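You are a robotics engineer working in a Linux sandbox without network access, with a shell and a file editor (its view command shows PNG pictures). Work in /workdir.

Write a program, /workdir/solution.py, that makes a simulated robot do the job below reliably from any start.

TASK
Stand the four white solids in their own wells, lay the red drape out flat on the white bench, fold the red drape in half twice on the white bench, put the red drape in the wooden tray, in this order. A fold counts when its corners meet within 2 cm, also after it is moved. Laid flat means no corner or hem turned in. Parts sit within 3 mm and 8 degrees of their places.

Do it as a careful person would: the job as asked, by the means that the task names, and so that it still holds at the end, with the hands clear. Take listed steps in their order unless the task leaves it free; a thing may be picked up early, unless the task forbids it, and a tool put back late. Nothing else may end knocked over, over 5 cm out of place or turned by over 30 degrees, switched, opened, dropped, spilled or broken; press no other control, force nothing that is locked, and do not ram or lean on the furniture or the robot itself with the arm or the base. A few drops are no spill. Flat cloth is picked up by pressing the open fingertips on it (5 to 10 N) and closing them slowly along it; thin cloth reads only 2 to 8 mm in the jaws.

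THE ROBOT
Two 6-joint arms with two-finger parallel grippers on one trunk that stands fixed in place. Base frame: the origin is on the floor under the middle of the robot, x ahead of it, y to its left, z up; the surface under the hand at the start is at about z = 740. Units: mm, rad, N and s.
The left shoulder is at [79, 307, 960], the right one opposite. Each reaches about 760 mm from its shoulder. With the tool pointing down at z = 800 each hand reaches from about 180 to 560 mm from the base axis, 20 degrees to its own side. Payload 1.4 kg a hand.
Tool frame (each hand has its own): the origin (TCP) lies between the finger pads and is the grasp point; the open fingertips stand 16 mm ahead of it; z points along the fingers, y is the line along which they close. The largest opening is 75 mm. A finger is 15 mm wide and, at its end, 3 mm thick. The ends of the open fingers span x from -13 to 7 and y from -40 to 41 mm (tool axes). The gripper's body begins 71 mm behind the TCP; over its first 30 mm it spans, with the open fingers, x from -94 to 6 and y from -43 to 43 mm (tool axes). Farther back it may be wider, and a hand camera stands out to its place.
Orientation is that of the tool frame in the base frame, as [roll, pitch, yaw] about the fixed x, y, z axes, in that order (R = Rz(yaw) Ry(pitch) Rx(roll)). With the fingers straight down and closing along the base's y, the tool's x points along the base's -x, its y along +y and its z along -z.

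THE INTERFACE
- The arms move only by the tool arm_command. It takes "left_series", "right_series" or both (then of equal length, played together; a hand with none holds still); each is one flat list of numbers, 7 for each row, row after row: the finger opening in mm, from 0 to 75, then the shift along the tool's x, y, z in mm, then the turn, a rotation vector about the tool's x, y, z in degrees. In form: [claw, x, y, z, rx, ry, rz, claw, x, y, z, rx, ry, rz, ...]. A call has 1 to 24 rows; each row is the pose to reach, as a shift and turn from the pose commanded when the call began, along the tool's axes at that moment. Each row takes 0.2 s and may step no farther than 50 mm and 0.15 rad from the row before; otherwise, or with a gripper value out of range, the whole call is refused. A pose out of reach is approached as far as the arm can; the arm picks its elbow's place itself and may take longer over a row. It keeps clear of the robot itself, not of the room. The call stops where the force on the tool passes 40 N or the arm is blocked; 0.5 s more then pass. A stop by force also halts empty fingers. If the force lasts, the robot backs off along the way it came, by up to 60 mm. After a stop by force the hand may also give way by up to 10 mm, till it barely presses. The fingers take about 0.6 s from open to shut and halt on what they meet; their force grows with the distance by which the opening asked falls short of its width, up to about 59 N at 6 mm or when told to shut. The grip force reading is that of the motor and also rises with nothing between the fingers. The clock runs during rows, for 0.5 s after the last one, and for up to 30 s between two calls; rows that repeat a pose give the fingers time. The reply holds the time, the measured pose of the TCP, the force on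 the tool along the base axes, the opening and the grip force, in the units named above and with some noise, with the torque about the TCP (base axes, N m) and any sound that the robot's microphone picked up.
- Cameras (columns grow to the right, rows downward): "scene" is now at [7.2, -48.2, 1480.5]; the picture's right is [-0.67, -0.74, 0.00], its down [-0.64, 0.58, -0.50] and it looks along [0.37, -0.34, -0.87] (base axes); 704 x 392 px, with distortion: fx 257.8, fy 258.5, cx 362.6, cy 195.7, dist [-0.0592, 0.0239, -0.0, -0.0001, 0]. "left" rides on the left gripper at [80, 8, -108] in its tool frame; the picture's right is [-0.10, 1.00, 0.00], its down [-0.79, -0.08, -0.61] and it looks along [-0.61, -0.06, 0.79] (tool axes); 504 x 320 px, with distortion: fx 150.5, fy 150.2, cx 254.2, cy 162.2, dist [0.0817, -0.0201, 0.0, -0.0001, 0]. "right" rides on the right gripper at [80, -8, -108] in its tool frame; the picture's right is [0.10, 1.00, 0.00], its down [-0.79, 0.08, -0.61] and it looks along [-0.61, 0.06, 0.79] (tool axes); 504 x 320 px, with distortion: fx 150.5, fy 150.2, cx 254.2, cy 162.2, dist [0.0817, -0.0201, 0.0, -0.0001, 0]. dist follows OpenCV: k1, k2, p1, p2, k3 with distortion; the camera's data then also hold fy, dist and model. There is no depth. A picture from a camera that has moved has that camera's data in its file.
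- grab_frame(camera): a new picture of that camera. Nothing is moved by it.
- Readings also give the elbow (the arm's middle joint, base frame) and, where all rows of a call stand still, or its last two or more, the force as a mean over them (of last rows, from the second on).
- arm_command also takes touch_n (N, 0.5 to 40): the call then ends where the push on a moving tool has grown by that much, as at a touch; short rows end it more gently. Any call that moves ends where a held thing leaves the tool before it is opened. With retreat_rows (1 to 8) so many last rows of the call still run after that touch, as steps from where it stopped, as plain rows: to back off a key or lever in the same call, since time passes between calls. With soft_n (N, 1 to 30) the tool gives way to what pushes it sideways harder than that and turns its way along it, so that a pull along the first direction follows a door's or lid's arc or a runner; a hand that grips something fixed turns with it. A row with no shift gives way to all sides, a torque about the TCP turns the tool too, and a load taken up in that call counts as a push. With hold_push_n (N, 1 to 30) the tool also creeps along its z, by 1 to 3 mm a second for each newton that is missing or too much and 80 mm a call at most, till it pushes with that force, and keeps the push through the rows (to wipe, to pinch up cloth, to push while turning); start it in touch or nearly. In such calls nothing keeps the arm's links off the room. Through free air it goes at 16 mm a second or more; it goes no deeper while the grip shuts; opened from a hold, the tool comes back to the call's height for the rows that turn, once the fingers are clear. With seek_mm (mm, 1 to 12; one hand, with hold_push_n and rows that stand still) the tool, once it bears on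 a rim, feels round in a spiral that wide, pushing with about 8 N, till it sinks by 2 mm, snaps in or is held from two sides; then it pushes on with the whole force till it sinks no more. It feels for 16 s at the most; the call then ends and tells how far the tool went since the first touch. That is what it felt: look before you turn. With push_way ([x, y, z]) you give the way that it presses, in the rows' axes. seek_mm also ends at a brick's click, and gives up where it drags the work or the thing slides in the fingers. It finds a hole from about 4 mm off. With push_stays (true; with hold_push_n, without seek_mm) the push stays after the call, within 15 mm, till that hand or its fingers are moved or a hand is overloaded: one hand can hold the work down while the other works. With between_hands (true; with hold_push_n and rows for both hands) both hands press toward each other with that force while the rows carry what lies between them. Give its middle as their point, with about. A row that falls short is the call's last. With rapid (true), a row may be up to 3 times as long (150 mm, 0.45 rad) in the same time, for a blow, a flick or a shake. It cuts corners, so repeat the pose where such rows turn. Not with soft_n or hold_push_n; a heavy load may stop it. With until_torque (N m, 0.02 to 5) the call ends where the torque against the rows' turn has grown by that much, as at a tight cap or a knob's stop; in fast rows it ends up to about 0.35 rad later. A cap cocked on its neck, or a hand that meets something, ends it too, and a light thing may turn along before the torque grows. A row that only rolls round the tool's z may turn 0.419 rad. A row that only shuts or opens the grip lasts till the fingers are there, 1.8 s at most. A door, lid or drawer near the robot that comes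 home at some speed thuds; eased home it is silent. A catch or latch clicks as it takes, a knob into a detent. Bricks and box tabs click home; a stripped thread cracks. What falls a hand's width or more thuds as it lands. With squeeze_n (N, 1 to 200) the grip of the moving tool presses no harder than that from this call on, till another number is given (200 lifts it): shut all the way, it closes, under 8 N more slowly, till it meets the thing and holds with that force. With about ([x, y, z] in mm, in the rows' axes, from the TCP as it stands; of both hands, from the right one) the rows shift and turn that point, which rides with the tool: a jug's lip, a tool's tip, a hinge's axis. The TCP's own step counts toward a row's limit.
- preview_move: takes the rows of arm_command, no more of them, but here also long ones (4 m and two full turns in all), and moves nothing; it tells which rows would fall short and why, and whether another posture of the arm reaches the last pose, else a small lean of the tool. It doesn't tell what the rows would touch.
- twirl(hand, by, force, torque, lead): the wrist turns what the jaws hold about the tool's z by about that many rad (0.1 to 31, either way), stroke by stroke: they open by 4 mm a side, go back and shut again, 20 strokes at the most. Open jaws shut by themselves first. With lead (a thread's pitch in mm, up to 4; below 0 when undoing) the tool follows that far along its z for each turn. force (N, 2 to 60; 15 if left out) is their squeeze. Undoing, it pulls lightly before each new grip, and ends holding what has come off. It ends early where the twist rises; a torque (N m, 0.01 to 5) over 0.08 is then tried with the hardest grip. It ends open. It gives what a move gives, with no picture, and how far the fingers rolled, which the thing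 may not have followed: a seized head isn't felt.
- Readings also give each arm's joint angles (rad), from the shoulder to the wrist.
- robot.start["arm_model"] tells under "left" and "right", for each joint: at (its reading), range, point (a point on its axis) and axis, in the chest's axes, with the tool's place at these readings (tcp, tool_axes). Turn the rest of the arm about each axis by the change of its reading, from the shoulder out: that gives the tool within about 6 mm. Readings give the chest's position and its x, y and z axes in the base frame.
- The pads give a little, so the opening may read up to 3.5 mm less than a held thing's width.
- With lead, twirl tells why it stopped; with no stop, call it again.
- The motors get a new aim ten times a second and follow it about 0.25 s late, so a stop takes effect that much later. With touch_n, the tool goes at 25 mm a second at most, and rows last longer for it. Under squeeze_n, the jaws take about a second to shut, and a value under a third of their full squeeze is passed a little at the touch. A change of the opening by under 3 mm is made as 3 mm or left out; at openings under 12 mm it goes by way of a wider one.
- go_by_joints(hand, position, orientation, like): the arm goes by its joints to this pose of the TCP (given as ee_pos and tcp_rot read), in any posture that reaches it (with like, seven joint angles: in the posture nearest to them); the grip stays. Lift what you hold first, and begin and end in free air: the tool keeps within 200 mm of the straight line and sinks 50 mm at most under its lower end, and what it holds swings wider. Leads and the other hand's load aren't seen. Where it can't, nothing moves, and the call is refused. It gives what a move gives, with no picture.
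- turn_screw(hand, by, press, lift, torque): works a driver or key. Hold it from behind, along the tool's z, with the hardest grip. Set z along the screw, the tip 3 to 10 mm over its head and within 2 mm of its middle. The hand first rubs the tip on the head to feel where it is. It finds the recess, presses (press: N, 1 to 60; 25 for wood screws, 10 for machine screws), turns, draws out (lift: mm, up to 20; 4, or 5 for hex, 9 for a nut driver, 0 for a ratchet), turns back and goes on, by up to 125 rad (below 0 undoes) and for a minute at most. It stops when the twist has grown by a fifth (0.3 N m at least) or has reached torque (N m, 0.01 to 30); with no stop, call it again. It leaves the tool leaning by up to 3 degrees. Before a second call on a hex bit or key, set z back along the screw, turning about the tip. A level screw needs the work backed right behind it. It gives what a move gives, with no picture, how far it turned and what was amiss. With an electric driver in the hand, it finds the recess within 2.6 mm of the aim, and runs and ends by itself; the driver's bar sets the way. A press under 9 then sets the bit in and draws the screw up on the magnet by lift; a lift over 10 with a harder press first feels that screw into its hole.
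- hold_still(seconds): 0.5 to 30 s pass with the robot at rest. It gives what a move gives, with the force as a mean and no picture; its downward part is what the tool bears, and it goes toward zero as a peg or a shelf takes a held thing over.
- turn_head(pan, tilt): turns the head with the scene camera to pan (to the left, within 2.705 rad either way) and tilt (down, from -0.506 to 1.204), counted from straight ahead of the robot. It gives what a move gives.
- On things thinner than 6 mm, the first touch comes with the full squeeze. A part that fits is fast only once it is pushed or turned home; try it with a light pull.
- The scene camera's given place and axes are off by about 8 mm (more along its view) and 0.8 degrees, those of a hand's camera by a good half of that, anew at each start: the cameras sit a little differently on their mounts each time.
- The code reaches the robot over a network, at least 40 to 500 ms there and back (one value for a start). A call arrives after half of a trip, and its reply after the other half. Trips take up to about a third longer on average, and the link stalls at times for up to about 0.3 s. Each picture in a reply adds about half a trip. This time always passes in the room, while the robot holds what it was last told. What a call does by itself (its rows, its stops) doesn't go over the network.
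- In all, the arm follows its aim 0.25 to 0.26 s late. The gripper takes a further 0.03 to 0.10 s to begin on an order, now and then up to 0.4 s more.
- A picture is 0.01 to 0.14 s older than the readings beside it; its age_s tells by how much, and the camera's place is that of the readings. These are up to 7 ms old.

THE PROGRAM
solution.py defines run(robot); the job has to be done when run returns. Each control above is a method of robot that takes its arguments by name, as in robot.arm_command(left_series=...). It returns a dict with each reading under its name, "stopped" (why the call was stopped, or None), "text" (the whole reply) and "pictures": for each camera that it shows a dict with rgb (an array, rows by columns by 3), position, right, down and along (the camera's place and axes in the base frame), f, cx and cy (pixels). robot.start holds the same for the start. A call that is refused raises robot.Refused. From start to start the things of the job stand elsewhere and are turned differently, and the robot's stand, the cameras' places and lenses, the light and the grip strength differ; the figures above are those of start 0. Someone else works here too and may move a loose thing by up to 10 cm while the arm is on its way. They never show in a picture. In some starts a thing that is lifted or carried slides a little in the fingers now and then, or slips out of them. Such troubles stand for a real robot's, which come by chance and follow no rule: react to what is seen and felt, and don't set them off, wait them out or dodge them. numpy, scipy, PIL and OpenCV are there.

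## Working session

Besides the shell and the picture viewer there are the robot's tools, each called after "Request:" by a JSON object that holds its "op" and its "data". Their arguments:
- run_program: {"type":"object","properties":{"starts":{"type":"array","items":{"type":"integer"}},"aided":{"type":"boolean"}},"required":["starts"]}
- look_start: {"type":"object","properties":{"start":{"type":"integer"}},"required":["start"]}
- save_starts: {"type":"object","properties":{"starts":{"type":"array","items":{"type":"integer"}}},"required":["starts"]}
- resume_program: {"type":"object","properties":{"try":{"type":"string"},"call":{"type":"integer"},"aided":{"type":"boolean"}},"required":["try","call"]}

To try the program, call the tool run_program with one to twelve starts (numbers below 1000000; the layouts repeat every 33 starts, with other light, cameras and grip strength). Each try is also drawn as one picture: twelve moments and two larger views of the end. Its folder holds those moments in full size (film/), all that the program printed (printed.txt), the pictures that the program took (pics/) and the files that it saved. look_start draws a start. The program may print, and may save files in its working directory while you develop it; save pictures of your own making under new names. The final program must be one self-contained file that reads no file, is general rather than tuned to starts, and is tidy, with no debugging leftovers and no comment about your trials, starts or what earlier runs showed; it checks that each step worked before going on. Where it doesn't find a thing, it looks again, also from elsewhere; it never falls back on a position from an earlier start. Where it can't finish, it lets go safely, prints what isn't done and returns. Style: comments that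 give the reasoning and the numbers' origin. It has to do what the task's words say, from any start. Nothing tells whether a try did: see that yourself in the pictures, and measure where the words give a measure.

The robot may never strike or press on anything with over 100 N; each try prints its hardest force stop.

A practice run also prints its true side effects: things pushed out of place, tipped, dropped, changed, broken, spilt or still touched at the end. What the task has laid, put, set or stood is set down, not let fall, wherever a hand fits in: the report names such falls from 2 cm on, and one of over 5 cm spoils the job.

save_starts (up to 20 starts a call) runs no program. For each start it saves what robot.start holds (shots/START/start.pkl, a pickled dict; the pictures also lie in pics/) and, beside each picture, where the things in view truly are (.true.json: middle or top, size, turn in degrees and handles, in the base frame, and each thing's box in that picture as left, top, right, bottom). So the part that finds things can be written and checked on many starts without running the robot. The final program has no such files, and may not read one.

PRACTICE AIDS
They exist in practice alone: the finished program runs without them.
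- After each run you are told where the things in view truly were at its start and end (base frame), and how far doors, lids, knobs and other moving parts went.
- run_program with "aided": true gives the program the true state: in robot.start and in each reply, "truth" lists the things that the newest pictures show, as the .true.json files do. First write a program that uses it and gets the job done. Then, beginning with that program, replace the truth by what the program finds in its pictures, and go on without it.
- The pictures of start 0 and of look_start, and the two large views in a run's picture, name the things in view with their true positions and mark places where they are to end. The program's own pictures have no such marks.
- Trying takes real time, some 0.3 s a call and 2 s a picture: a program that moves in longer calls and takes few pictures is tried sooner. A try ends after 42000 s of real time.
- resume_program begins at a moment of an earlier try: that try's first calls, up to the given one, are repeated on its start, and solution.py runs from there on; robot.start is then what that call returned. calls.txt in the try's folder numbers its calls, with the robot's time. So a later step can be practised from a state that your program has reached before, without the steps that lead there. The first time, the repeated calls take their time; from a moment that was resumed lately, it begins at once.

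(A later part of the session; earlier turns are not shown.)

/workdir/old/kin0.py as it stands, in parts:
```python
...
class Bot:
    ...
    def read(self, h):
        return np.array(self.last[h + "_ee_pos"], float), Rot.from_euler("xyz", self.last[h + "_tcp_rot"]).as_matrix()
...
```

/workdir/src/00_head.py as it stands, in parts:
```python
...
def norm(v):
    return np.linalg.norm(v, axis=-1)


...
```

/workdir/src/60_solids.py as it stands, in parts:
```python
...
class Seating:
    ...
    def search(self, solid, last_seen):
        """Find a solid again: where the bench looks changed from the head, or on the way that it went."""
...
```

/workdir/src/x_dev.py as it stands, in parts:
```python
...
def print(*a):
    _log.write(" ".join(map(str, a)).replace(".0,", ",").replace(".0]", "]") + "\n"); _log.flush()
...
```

View /workdir/v/a.png

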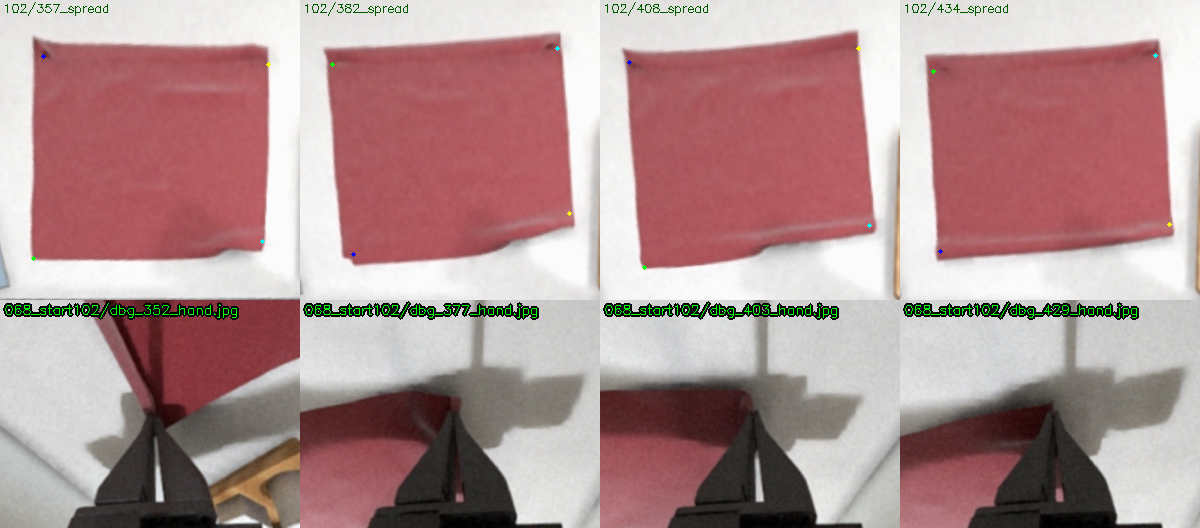

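```bash
cd /workdir && cat > /tmp/t.py <<'E'
import re,glob,numpy as np
for d in sorted(glob.glob('runs/06[67]_start*')):
    L=open(d+'/log.txt').read().split('DRAPE spread')[1:]
    for a,b in zip(L,L[1:]):
        o0=float(re.search(r'open ([\d.]+)',a)[1]); o1=float(re.search(r'open ([\d.]+)',b)[1])
        m=re.search(r'DRAPE laid (\[\[.*?\]\])',a)
        ag=re.findall(r'agreement \S+ \w+ \[([^\]]*)\] \[([^\]]*)\]',a)
        if not m or len(ag)<2 or 'GAPS' in a: continue
        c0=np.array(eval(re.search(r'\[\[.*?\]\]',a)[0])); c=np.array(eval(m[1])); c1=np.array(eval(re.search(r'\[\[.*?\]\]',b)[0]))
        out=[]
        for (p,y),f in zip(ag,re.findall(r'pressed \w+ \[[^\]]*\] \[([^\]]*)\]',a)):
            p=np.array(p.split(),float); i=np.linalg.norm(c0[:,:2]-p,axis=1).argmin(); e=p-c0[i,:2]
            if np.linalg.norm(e)<55: out.append('x%3d in(%3d,%3d) z0 %2d yaw%4d F%2d held z%2d -> dx%3d z%2d'%(p[0],*e,c0[i,2]-740,float(y.split()[0]),float(f.split()[2]),c[i,2]-740,c1[i,0]-c[i,0],c1[i,2]-740))
        if len(out)==2 and o1>.8: print(d[6:8],d[-3:],o0,o1,' | '.join(out))
E
python3 /tmp/t.py | cut -c1-140 | head -40
```

```text
66 100 0.54 0.84 x617 in( 17, -9) z0  1 yaw -33 F11 held z 6 -> dx  0 z 2 | x580 in( 32, 10) z0 18 yaw  59 F12 held z14 -> dx 24 z 3
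66 100 0.84 0.98 x356 in( 37, -4) z0  2 yaw -85 F15 held z 6 -> dx 72 z 1 | x370 in( 32, 19) z0  1 yaw  94 F12 held z 5 -> dx 52 z15
66 100 0.98 0.98 x353 in( 32,-13) z0  1 yaw  81 F15 held z 8 -> dx 74 z15 | x320 in( 36,  9) z0  2 yaw  83 F13 held z17 -> dx 63 z 1
66 100 0.98 0.97 x688 in(-10,-11) z0 15 yaw -25 F10 held z21 -> dx 14 z13 | x644 in(-17, 36) z0  1 yaw  24 F13 held z 8 -> dx 17 z13
66 100 0.97 0.97 x301 in( 32,-11) z0  1 yaw  83 F14 held z23 -> dx 71 z 1 | x279 in( 28, 17) z0  1 yaw -66 F15 held z 4 -> dx 84 z15
66 100 0.97 0.97 x352 in( 28, -8) z0  1 yaw -86 F15 held z11 -> dx 60 z 9 | x350 in( 35, 12) z0  1 yaw  89 F12 held z10 -> dx 44 z11
66 100 0.97 0.98 x344 in( 30,-17) z0  1 yaw  66 F15 held z29 -> dx 70 z 1 | x298 in( 28, 14) z0  1 yaw  84 F12 held z13 -> dx 40 z14
66 100 0.98 0.98 x349 in( 32, -9) z0  1 yaw  68 F12 held z14 -> dx 41 z12 | x319 in( 36, 15) z0  1 yaw  84 F13 held z11 -> dx 81 z12
66 100 0.98 0.98 x323 in( 35,-14) z0  1 yaw  75 F13 held z13 -> dx 70 z12 | x327 in(  7, 22) z0  1 yaw  75 F12 held z10 -> dx 47 z12
66 102 0.52 0.84 x550 in( 28,  0) z0  7 yaw  37 F11 held z22 -> dx 16 z20 | x444 in( 35,-15) z0  6 yaw  55 F13 held z 5 -> dx 43 z 6
66 102 0.84 0.85 x404 in( 29, 19) z0 12 yaw -78 F10 held z 1 -> dx118 z 1 | x666 in( 41, 28) z0  6 yaw  25 F10 held z22 -> dx 34 z 1
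66 102 0.75 0.93 x408 in( 17, -6) z0  1 yaw -89 F11 held z11 -> dx  9 z10 | x398 in( 30, 15) z0  6 yaw  92 F11 held z31 -> dx 67 z 1
66 102 0.93 0.91 x345 in( 28, 26) z0  5 yaw -61 F12 held z 3 -> dx 25 z10 | x648 in(-29, 38) z0  1 yaw  33 F10 held z41 -> dx 54 z17
66 102 0.58 0.96 x592 in( 17,-30) z0  7 yaw  44 F11 held z11 -> dx 28 z13 | x377 in( 21,  5) z0 17 yaw  64 F10 held z26 -> dx 27 z 1
66 102 0.96 0.85 x290 in( 31, 20) z0  1 yaw -70 F14 held z 9 -> dx 79 z 3 | x619 in(-18, 21) z0  1 yaw  26 F10 held z11 -> dx -4 z 2
66 104 0.8 0.93 x306 in( 37, -6) z0  1 yaw -81 F10 held z11 -> dx 42 z12 | x393 in( 27, 25) z0  1 yaw 109 F33 held z 9 -> dx 54 z16
66 104 0.93 0.84 x312 in( 33, 20) z0  1 yaw -77 F13 held z10 -> dx 61 z 4 | x653 in( -3, 33) z0 16 yaw   5 F11 held z16 -> dx 56 z15
66 104 0.84 0.91 x425 in( 32,-22) z0 11 yaw  64 F11 held z18 -> dx100 z 2 | x353 in( 39,  6) z0  1 yaw  80 F12 held z10 -> dx 29 z 4
66 104 0.91 0.96 x329 in( 32, 18) z0 11 yaw -60 F12 held z18 -> dx 86 z 7 | x647 in(  7, 31) z0  4 yaw   0 F11 held z15 -> dx 54 z 7
66 104 0.96 0.97 x687 in( -6,-33) z0  7 yaw -15 F10 held z23 -> dx 16 z11 | x648 in(-15, 17) z0  7 yaw  27 F 9 held z21 -> dx 15 z 5
66 104 0.97 0.86 x290 in( 37, 14) z0 18 yaw -79 F12 held z 8 -> dx-13 z16 | x618 in(-11, 18) z0  5 yaw  12 F10 held z 6 -> dx 31 z16
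66 104 0.86 0.87 x328 in( 38,-17) z0  2 yaw -91 F12 held z 7 -> dx -5 z23 | x328 in( 21,  6) z0  1 yaw  89 F11 held z12 -> dx  2 z 2
66 104 0.87 0.88 x336 in( 17, 17) z0  1 yaw -71 F11 held z 1 -> dx 92 z14 | x620 in(  6, 22) z0  2 yaw   8 F10 held z13 -> dx 64 z 1
66 104 0.88 0.88 x360 in( 25, -6) z0  1 yaw -91 F10 held z 9 -> dx 48 z17 | x325 in( 37,  5) z0  1 yaw  85 F12 held z 7 -> dx 69 z 1
66 104 0.88 0.96 x632 in(-20,-17) z0 17 yaw -20 F11 held z19 -> dx 30 z18 | x646 in(-27, 31) z0  1 yaw  41 F11 held z20 -> dx 30 z 1
66 104 0.96 0.97 x327 in( 32,  3) z0  1 yaw -97 F 9 held z32 -> dx 31 z16 | x297 in( 23,  4) z0 25 yaw  77 F12 held z39 -> dx 61 z 9
66 104 0.97 0.84 x303 in( 31, 20) z0  3 yaw -75 F14 held z11 -> dx -5 z20 | x646 in(-14, 32) z0  9 yaw  20 F11 held z20 -> dx -7 z13
67 100 0.69 0.81 x398 in( 18,-24) z0  1 yaw -90 F11 held z 1 -> dx  9 z 2 | x367 in( 36, 13) z0  7 yaw  86 F12 held z20 -> dx 59 z 5
67 100 0.81 0.99 x319 in( 32,-12) z0  2 yaw  80 F13 held z14 -> dx 54 z 9 | x312 in( 33, 16) z0  1 yaw  88 F12 held z 6 -> dx 62 z19
67 102 0.67 0.97 x416 in( 29,-15) z0  1 yaw  80 F13 held z17 -> dx 23 z 1 | x378 in( 33, 12) z0  1 yaw  84 F12 held z15 -> dx 57 z20
67 102 0.97 0.91 x276 in( 34,-18) z0  1 yaw  74 F18 held z11 -> dx 29 z14 | x313 in( 32, 18) z0  3 yaw  97 F13 held z10 -> dx 25 z10
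67 102 0.91 0.89 x316 in( 30,-10) z0  1 yaw -89 F17 held z 2 -> dx 42 z25 | x318 in( 32, 14) z0  1 yaw  89 F13 held z 6 -> dx 41 z12
67 102 0.89 0.9 x316 in( 24,-11) z0  4 yaw -79 F15 held z20 -> dx 52 z 2 | x311 in(  8, 10) z0  1 yaw  91 F14 held z20 -> dx 64 z 2
67 102 0.9 0.9 x643 in( -2,-23) z0  2 yaw -29 F12 held z19 -> dx 23 z 9 | x660 in(  2, 30) z0  2 yaw  22 F12 held z 6 -> dx 19 z 2
67 102 0.43 0.82 x665 in( 10, 13) z0 28 yaw  39 F11 held z32 -> dx 42 z 5 | x402 in( 34,-10) z0  1 yaw  50 F11 held z19 -> dx 33 z25
67 102 0.74 0.88 x365 in( 35, -7) z0  1 yaw -88 F13 held z14 -> dx 63 z18 | x379 in( -2, 29) z0 10 yaw  79 F12 held z 7 -> dx 17 z 1
67 102 0.88 0.87 x310 in( 20,  0) z0 27 yaw -72 F15 held z22 -> dx 53 z 1 | x324 in( 38,  7) z0 12 yaw 104 F12 held z22 -> dx 43 z 7
67 102 0.87 0.92 x283 in( 34,-11) z0  1 yaw  85 F22 held z 9 -> dx 49 z 4 | x279 in( -8, 22) z0  4 yaw  81 F11 held z21 -> dx 33 z 1
67 103 0.55 0.97 x469 in( 47,  2) z0 18 yaw -77 F11 held z25 -> dx 30 z 1 | x471 in(  6, 12) z0  1 yaw -80 F11 held z10 -> dx 36 z16
67 103 0.97 0.87 x277 in( 37,-13) z0  1 yaw  55 F10 held z 2 -> dx 37 z 1 | x420 in( 20, 27) z0  1 yaw -59 F12 held z13 -> dx 23 z 3
```

```bash
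cd /workdir; ls; wc -l src/*
```

```text
old
pics
runs
shots
solution.py
src
start0
tools
v
    79 src/00_head.py
   124 src/10_kin.py
   308 src/20_motion.py
   150 src/30_view.py
   189 src/35_body.py
   117 src/40_calib.py
   164 src/45_find_solids.py
   288 src/50_cell.py
   307 src/60_solids.py
    86 src/65_room.py
   143 src/70_see_drape.py
   247 src/75_hands.py
   118 src/80_spread.py
   136 src/85_fold.py
    59 src/88_stow.py
    53 src/90_job.py
    72 src/x_dev.py
     6 src/x_full.py
    41 src/x_lay.py
    21 src/x_run.py
  2708 total
```

```bash
cd /workdir; cat src/75_hands.py src/80_spread.py
```

```text
# -------------------------------------------------------- handling the drape

FINGERTIP = np.array([0.0, 0.0, TIP])
TIP_HALF = 7.0  # half the length of a fingertip's end
PRESS = 7.0  # N
TIPPED = 0.033  # rad; the outer finger stands 2 mm lower, so that no hem gets under it
SPAN = 58.0  # the opening: one finger on the cloth, the other on the bench beside it
EMPTY = 0.6  # shut fingers read 0 mm, with one layer between them 1.4 mm or more
COMB_OPENING = 24.0
COMB = np.array([[18.0, 0, 7], [50, 0, 4]])  # past the 30 mm that a pinch takes up, just over one layer


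class Pinch:
    """Where the two fingertips come down. The inner one stays; the outer one shoves a pleat against it."""

    def __init__(self, inner, way, merit=0.0):
        self.inner, self.way, self.merit = at_height(inner, BENCH_Z), way, merit
        self.p, self.outer = self.inner - SPAN / 2 * way, self.inner - SPAN * way
        self.yaw = heading(way) + np.pi / 2


def tip_pinches(point, hems, across, bite=20.0):
    """Ways to pinch a tip of the cloth; it hangs best from fingers that close across the lifted edge."""
    middle = unit(hems[0] + hems[1])
    # From here on the cloth is wide enough for a fingertip that is a few millimetres off.
    base = point + min(14 / norm(np.cross(middle, hems[0])), 30) * middle
    ways = [rz(skew) @ middle for skew in np.radians(np.arange(-45, 46, 15))]
    return [Pinch(base + bite * way, way, 0.2 * way @ across) for way in ways]


class Grip:
    """A way for an arm to stand on a pinch."""

    def __init__(self, arm, pinch, yaw, lean):
        self.arm, self.pinch, self.yaw, self.lean = arm, pinch, yaw, lean
        self.R = turn_matrix(TIPPED * np.cross(pinch.way, UP)) @ tool_turn(yaw, lean)
        self.merit = pinch.merit - 0.3 * lean ** 2
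        self.q = arm.joints(*self.pose())

    def pose(self, height=0.0, shut=False):
        """The tool's pose with the lowest corners of its fingertips so high over the bench."""
        lowest = FINGERTIP - [TIP_HALF * np.clip(8 * self.R[2, 0], -1, 1), 0, 0]
        middle = (self.pinch.inner if shut else self.pinch.p) - self.R @ FINGERTIP
        return at_height(middle, BENCH_Z + height - self.R[2] @ lowest), self.R


def resampled(points, count):
    """So many points at even steps along a broken line, its first point left out."""
    return spread_over(points, count, np.cumsum(np.append(0, norm(np.diff(points, axis=0)) + 1e-6)))


def give_way(wishes, tilts, obstacles=()):
    """Tilt hands about their fingertips ({arm: (place, turn)}) no more than reach, obstacles and each other demand.

    The search begins at tilts, a rotation vector for each hand. Gives the new
    tilts, the joint angles by hand, and by how much the worst margin falls short.
    """
    def poses(x):
        turns = [turn_matrix(tilt) @ R for tilt, (_, R) in zip(x.reshape(-1, 3), wishes.values())]
        return {arm: (tip - R @ FINGERTIP, R) for R, (arm, (tip, _)) in zip(turns, wishes.items())}

    def joints(x):
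        return {arm.hand: arm.joints(*pose) for arm, pose in poses(x).items()}

    def lacks(x):
        margins = [arm.leeways(*pose) - 0.1 for arm, pose in poses(x).items()]
        for p, R in poses(x).values():
            balls = OPEN_HAND[BEHIND_FINGERS]
            margins += [[(thing.gap(p + balls[:, :3] @ R.T) - balls[:, 3] - 12).min() / 100] for thing in obstacles]
        if len(wishes) == 2:
            margins.append([(arms_gap(**joints(x)) - ARMS_APART) / 150])
        return np.maximum(-np.concatenate(margins), 0)

    def residuals(x):
        # A twist about the vertical wrinkles the cloth more than a tilt does.
        return np.concatenate([x * np.tile([1, 1, 1.5], len(wishes)), 0.7 * (x - tilts), 15 * lacks(x)])

    if tilts.any() or lacks(tilts).any():
        tilts = least_squares(lambda x: residuals(x - 1), tilts + 1, diff_step=2e-3, ftol=1e-2, xtol=1e-3,
                              x_scale=0.1, max_nfev=25).x.round(3) - 1
    return tilts, joints(tilts), lacks(tilts).max()


def fingertips(pose):
    return pose[0] + pose[1] @ FINGERTIP


class Hands:
    """Pinching, carrying and releasing cloth."""

    def __init__(self, cell):
        self.cell = cell
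        self.held = {}     # the grip of each arm that holds cloth
        self.bearing = {}  # the turn that is wished for its hand
        self.tilt = {}     # and how that has given way
        self.landed = {}   # where its inner finger truly came down

    def obstacles(self):
        """What the hands must keep clear of; of the tray, only its walls."""
        tray = self.cell.tray
        walls = [TRAY_WALL.at(tray.place(136 * level(side)), tray.R @ rz(side)) for side in np.arange(4) * np.pi / 2]
        return walls + [thing for thing in self.cell.obstacles(but=SHEET) if thing is not tray]

    def grips(self, arm, pinches):
        """The grips of an arm on any of the pinches that are within its reach, the best first."""
        grips, obstacles, balls = [], self.obstacles(), hand_balls(SPAN)
        balls = balls[balls[:, 2] < 0]  # the fingertips are meant to touch the bench
        pinches = [pinch for pinch in pinches if min(
            thing.gap(np.linspace(pinch.outer, pinch.inner, 4) + 6 * UP).min() for thing in obstacles) > 15]
        for pinch, flip in itertools.product(pinches, (0, np.pi)):
            azimuth = heading(pinch.p - arm.shoulder)
            for lean in LEANS:
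                grip = Grip(arm, pinch, azimuth + wrap(pinch.yaw + flip - azimuth), lean)
                ease = self.cell.ease(arm, *grip.pose(), balls, obstacles)
                grip.merit += min(ease, 0.45) - 0.03 * abs(grip.yaw - azimuth)
                grips += [grip] * bool(ease > 0.05)
        return sorted(grips, key=lambda grip: -grip.merit)

    def pair(self, for_left, for_right):
        """The best grips of both hands, on their choices of pinches, that keep the arms apart, or None."""
        lefts = self.grips(self.cell.left, for_left)
        pairs = itertools.product(lefts, lefts and self.grips(self.cell.right, for_right))
        for pair in sorted(pairs, key=lambda pair: -pair[0].merit - pair[1].merit)[:8000]:
            if (arms_gap(pair[0].q, pair[1].q) > ARMS_APART
                    and arms_gap(*(grip.arm.joints(*grip.pose(LIFT)) for grip in pair)) > ARMS_APART):
                return pair
        return None

    def approach(self, grips, outline):
        """Bring the hands over their pinches, and see that the drape still lies as in outline."""
        cell = self.cell
        cell.travel_all({grip.arm: grip.pose(LIFT) for grip in grips}, claw=SPAN, rest=0)
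        cell.play({grip.arm: grip.arm.line(*grip.pose(40), 20) for grip in grips})
        for grip in grips:
            share = outline.agreement(cell.look(grip.arm), grip.pinch.p)
            print("   agreement %.2f" % share, grip.arm.hand, grip.pinch.inner[:2], np.degrees([grip.yaw, grip.lean]).round(), "%.2f" % grip.merit)  # dev
            if share < 0.7:
                raise Moved("the drape no longer lies where it was seen")

    def pinch(self, grips, rows=10):
        """Press the open fingertips down, close them slowly and lift them a little."""
        cell, arms = self.cell, [grip.arm for grip in grips]
        cell.play({grip.arm: grip.arm.line(*grip.pose(30), 20, rows=3) for grip in grips}, claw=SPAN)
        cell.settle(arms, tries=2)
        cell.play({grip.arm: grip.arm.line(*grip.pose(8), 6) for grip in grips}, rest=0)
        if any(arm.pose[0][2] > arm.goal[0][2] + 13 for arm in arms):
            raise Moved("a finger has landed on something")
        cell.play({grip.arm: grip.arm.line(*grip.pose(), rows=4) for grip in grips}, push=-PRESS * UP)
        for arm in arms: print("   pressed", arm.hand, arm.pose[0] - arm.goal[0], arm.force)  # dev
        for grip in grips:
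            self.held[grip.arm], self.bearing[grip.arm], self.tilt[grip.arm] = grip, grip.R, np.zeros(3)
            self.landed[grip.arm] = at_height(fingertips(grip.arm.pose) + SPAN / 2 * grip.pinch.way, BENCH_Z)
        cell.play({grip.arm: grip.arm.line(*grip.pose(shut=True), rows=rows) for grip in grips},
                  push=-PRESS * UP, claw=0.0)
        for arm in arms: print("   shut", arm.hand, arm.pose[0] - arm.goal[0], arm.force)  # dev
        cell.play({grip.arm: grip.arm.line(*grip.pose(15, shut=True), 7) for grip in grips})
        print("   widths", [arm.width for arm in arms], "call", SPY[0].calls)  # dev

    def take(self, grips, outline):
        self.approach(grips, outline)
        self.pinch(grips)
        if any(grip.arm.width < EMPTY for grip in grips):
            raise Moved("the fingers got no cloth")

    def carry(self, ways, turn=np.eye(3), step=25.0, **options):
        """Take the fingertips along broken lines ({arm: points}) while the hands turn by a matrix.

        Cloth doesn't mind a twist, so the hands give way as far as the arms need it.
        """
        lines, vector = [[fingertips(arm.goal), *points] for arm, points in ways.items()], turn_vector(turn)
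        count = int(max(150 * norm(vector), *(norm(np.diff(line, axis=0)).sum() for line in lines)) / step) + 1
        tilts, rows = np.concatenate([self.tilt[arm] for arm in ways]), []
        worst = 0  # dev
        for t, *places in zip(np.arange(1, count + 1) / count, *(resampled(line, count) for line in lines)):
            near = [thing for thing in self.cell.obstacles(but=SHEET) if thing.gap(np.array(places)).min() < 180]
            tilts, joints, lack = give_way(
                {arm: (p, turn_matrix(t * vector) @ self.bearing[arm]) for arm, p in zip(ways, places)}, tilts, near)
            worst = max(worst, lack)  # dev
            if lack > 0.2:
                print("   lack %.2f" % lack, places, np.degrees(tilts).round())  # dev
                raise Failed("the hands cannot carry the drape that way")
            rows.append(joints)
        if worst > 0.02 or abs(tilts).max() > 0.5: print("   lack %.2f" % worst, np.degrees(tilts).round())  # dev
        for arm, tilt in zip(ways, tilts.reshape(-1, 3)):
            self.tilt[arm], self.bearing[arm] = tilt, turn @ self.bearing[arm]
        self.cell.play({arm: [row[arm.hand] for row in rows] for arm in ways}, **options)
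        if any(arm.claw == 0 and arm.width < EMPTY for arm in ways):
            raise Failed("the drape has slipped from the fingers")

    def abreast(self, frame, span, *stations):
        """Ways for both hands, span apart, through stations (x, z) of a frame."""
        return {arm: [frame.place(np.array([x, side * span / 2, z])) for x, z in stations]
                for arm, side in zip(self.cell.arms, (1, -1))}

    def release(self, toward, opening=50.0, comb=()):
        """Open toward one side only, so that the finger that bears on the cloth doesn't drag it, and rise.

        The pinched hem stands up between the fingers and would topple back. To comb it flat,
        the fingertips first pass points that are given from where they are, with heights over the bench.
        """
        paths, ways, middle = {}, {}, np.mean([arm.goal[0] for arm in self.held], 0)
        for arm in self.held:
            p, R = arm.goal
            out = opening / 2 * R[:, 1] * np.sign(R[:, 1] @ (toward + 0.5 * unit(p - middle)))
            shift = out + 2 * max(0.0, -out[2]) * UP
            paths[arm] = arm.line(p + shift, rows=5)
            foot = at_height(fingertips((p + shift, R)), BENCH_Z + abs(out[2]) + TIP_HALF * abs(R[2, 0]))
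            ways[arm] = [fingertips((p + shift, R))] + [foot + point for point in comb]
        self.cell.play(paths, claw=opening)
        self.carry({arm: way + [way[-1] + LIFT * UP] for arm, way in ways.items()}, step=10)
        self.held = {}

    def give_up(self, site):
        """After a mishap: lower what is still held onto the site, and get the hands clear."""
        cell = self.cell
        self.held = {arm: grip for arm, grip in self.held.items() if arm.claw == 0 and arm.width > EMPTY}
        idle = [arm for arm in cell.arms if arm not in self.held]
        try:
            if idle:
                cell.let_go(idle, SPAN)
                cell.park(idle)
            if self.held:
                tips = {arm: fingertips(arm.goal) for arm in self.held}
                middle = np.mean(list(tips.values()), 0)
                # Cloth that hangs is drawn out over the site; cloth that lies is left there.
                way = [at_height(middle, BENCH_Z + 20)]
                if middle[2] > CLEAR_Z:
                    way = site.place(np.array([[-60, 0, middle[2] - BENCH_Z], [130, 0, 20]]))
                self.carry({arm: tip - middle + np.array(way) for arm, tip in tips.items()}, step=20)
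                self.release(site.R[:, 0])
        except Failed as trouble:
            print(f"Letting go where the hands are: {trouble}.")
            cell.back_off(cell.arms)
            cell.let_go(cell.arms, SPAN)
            self.held = {}

    def stretch(self, most):
        """Draw the hands apart till the cloth between them is taut; gives their distance."""
        left, right = arms = self.cell.arms
        while True:
            ends = [fingertips(arm.goal) for arm in arms]
            asked, span = norm(ends[0] - ends[1]), norm(fingertips(left.pose) - fingertips(right.pose))
            if asked - span > 14 or asked > most:
                print("   stretch %.0f %.0f" % (asked, span))  # dev
                return span
            out = 12 * unit(ends[0] - ends[1])
            self.carry({left: [ends[0] + out], right: [ends[1] - out]})
# ------------------------------------------------------- spreading the drape

HANG = DRAPE - 28  # how much of the drape hangs from the fingertips


def is_flat(quad):
    """The cloth is springy, so whatever is turned in takes 20 mm or more from the outline."""
    return (quad.outline.area > 0.965 * DRAPE ** 2 and quad.lengths.min() > DRAPE - 15
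            and quad.blunt.max() < 14 and quad.waves.max() < 13)


class Spreading:
    """The second step: from a heap to a flat square.

    Two tips of the outline are lifted, pulled apart and drawn over the bench.
    That brings out more of the true corners each time, till two neighbours are held.
    """

    def __init__(self, hands):
        self.cell, self.hands, self.site = hands.cell, hands, None
        self.last_held = []  # where the hands let go
        self.missed = []     # where they have got no hold since then

    def run(self):
        cell, hands = self.cell, self.hands
        for _ in range(16):
            cell.glance()
            self.site = clear_site(cell, self.site)
            outline = Outline(cell.glance())
            drape("spread"); keep(cell, site=(self.site.p, self.site.R)); show(outline.view, [], "spread", [outline.points])  # dev
            if is_flat(Quad(outline, self.site.yaw)):
                return
            try:
                grips, turn = self.choose(outline)
                self.missed += [grip.pinch.inner for grip in grips]
                self.take(grips, outline)
                self.lay(turn) if len(grips) == 2 else self.trail(*grips)
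                self.missed = []
            except Failed as trouble:
                print(f"Taking the drape anew: {trouble}.")
                hands.give_up(self.site)
        raise Failed("the drape would not lie flat")

    def promise(self, tip):
        """A factor that makes a tip the less worth trying, the more often it has been tried in vain."""
        return 0.3 ** sum(norm(tip.p - p) < 60 for p in self.missed)

    def pairs(self, outline):
        """Pairs of tips, anticlockwise, by how likely they are to be the ends of one hem."""
        pairs = []
        for a, b in itertools.permutations(outline.tips(), 2):
            span, way = norm(b.p - a.p), unit(b.p - a.p)
            edge = outline.run(a.index, (b.index - a.index) % len(outline.points) * OUTLINE_STEP)
            bulge = np.cross(edge - a.p, way)[:, 2]
            straight = 1 / (1 + (bulge.max() / 20) ** 2 + (bulge.min() / 40) ** 2)
            merit = (a.cornerness + 0.2) * (b.cornerness + 0.2) * straight * min(span / DRAPE, 2 - span / DRAPE) ** 2
            # The same grips would only give the same shape again.
            if self.last_held and cdist([a.p, b.p], self.last_held).min(1).max() < 70:
                merit *= 0.1 + 0.5 * a.cornerness * b.cornerness
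            merit *= self.promise(a) * self.promise(b)
            if span > 170 and len(edge) < 0.55 * len(outline.points):
                pairs.append((merit * self.cell.chance.uniform(0.7, 1), a, b))
        return sorted(pairs, key=first, reverse=True)

    def choose(self, outline):
        """Grips for both hands and the turn that lines them up with the site; failing that, one grip."""
        best = 0.0, None, 0.0
        for merit, a, b in self.pairs(outline)[:12]:
            across = np.cross(UP, unit(b.p - a.p))
            for tips in ((a, b), (b, a)):
                turn = wrap(self.site.yaw + np.pi / 2 - heading(tips[0].p - tips[1].p))
                if merit > best[0] and abs(turn) < 1.9:
                    grips = self.hands.pair(*(tip_pinches(tip.p, tip.hems, across) for tip in tips))
                    # Fingers that close along the lifted edge curl the hems beside it.
                    squareness = np.prod([0.3 + 0.7 * (g.pinch.way @ across) ** 4 for g in grips]) if grips else 0
                    print("  pair %.3f %.2f" % (merit, squareness), [(t.p[:2].round().tolist(), round(float(t.cornerness), 2), is_corner(t.p)) for t in tips])  # dev
                    best = max(best, (merit * squareness * (1 - 0.15 * turn ** 2), grips, turn), key=first)
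        if best[1]:
            return best[1:]
        for tip in sorted(outline.tips(), reverse=True,
                          key=lambda tip: self.promise(tip) * (tip.cornerness + self.cell.chance.uniform(0, 0.5))):
            grips = self.hands.grips(self.cell.nearest_arm(tip.p), tip_pinches(tip.p, tip.hems, np.zeros(3)))
            if grips:
                return grips[:1], 0.0
        raise Failed("no part of the drape is within reach")

    def take(self, grips, outline):
        """Pinch; a hand that gets nothing tries again farther in, as a raised tip looks farther out than it is."""
        hands = self.hands
        hands.approach(grips, outline)
        hands.pinch(grips)
        for grip in grips:
            if grip.arm.width < EMPTY:
                deeper = Pinch(grip.pinch.inner + 15 * grip.pinch.way, grip.pinch.way)
                hands.pinch([Grip(grip.arm, deeper, grip.yaw, grip.lean)])
                if grip.arm.width < EMPTY:
                    raise Moved("the fingers got no cloth")

    def lay(self, turn):
        """Lift the drape clear, pull it taut and draw it over the bench, away from the robot."""
        cell, hands, site = self.cell, self.hands, self.site
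        span = norm(fingertips(cell.left.pose) - fingertips(cell.right.pose))
        hands.carry({arm: [fingertips(arm.goal) + 120 * UP] for arm in cell.arms}, rest=0)
        hands.carry(hands.abreast(site, span, (-60, HANG + 45)), rz(turn), step=35)
        span = hands.stretch(560)
        # The lower hem trails some 35 mm behind where it first hung.
        hands.carry(hands.abreast(site, span, (max(-230, NEAREST_X - site.p[0]), HANG + 22)), rest=6)
        hands.carry(hands.abreast(site, min(span, DRAPE), (-160, HANG - 20), (135, 35), (150, 14)), step=28)
        drape("laid"); show(cell.look(), [], "laid")  # dev
        self.last_held = [fingertips(arm.goal) for arm in cell.arms]
        hands.release(site.R[:, 0], COMB_OPENING, COMB @ site.R.T)

    def trail(self, grip):
        """With one hand, string the drape out across the site, where both hands get at it."""
        side, self.last_held = -SIDE[grip.arm.hand], []
        way = self.site.place(np.array([[0, -60 * side, HANG], [0, 170 * side, 20]]))
        self.hands.carry({grip.arm: [fingertips(grip.arm.goal) + 200 * UP, *way]}, step=20)
        self.hands.release(side * self.site.R[:, 1])
```

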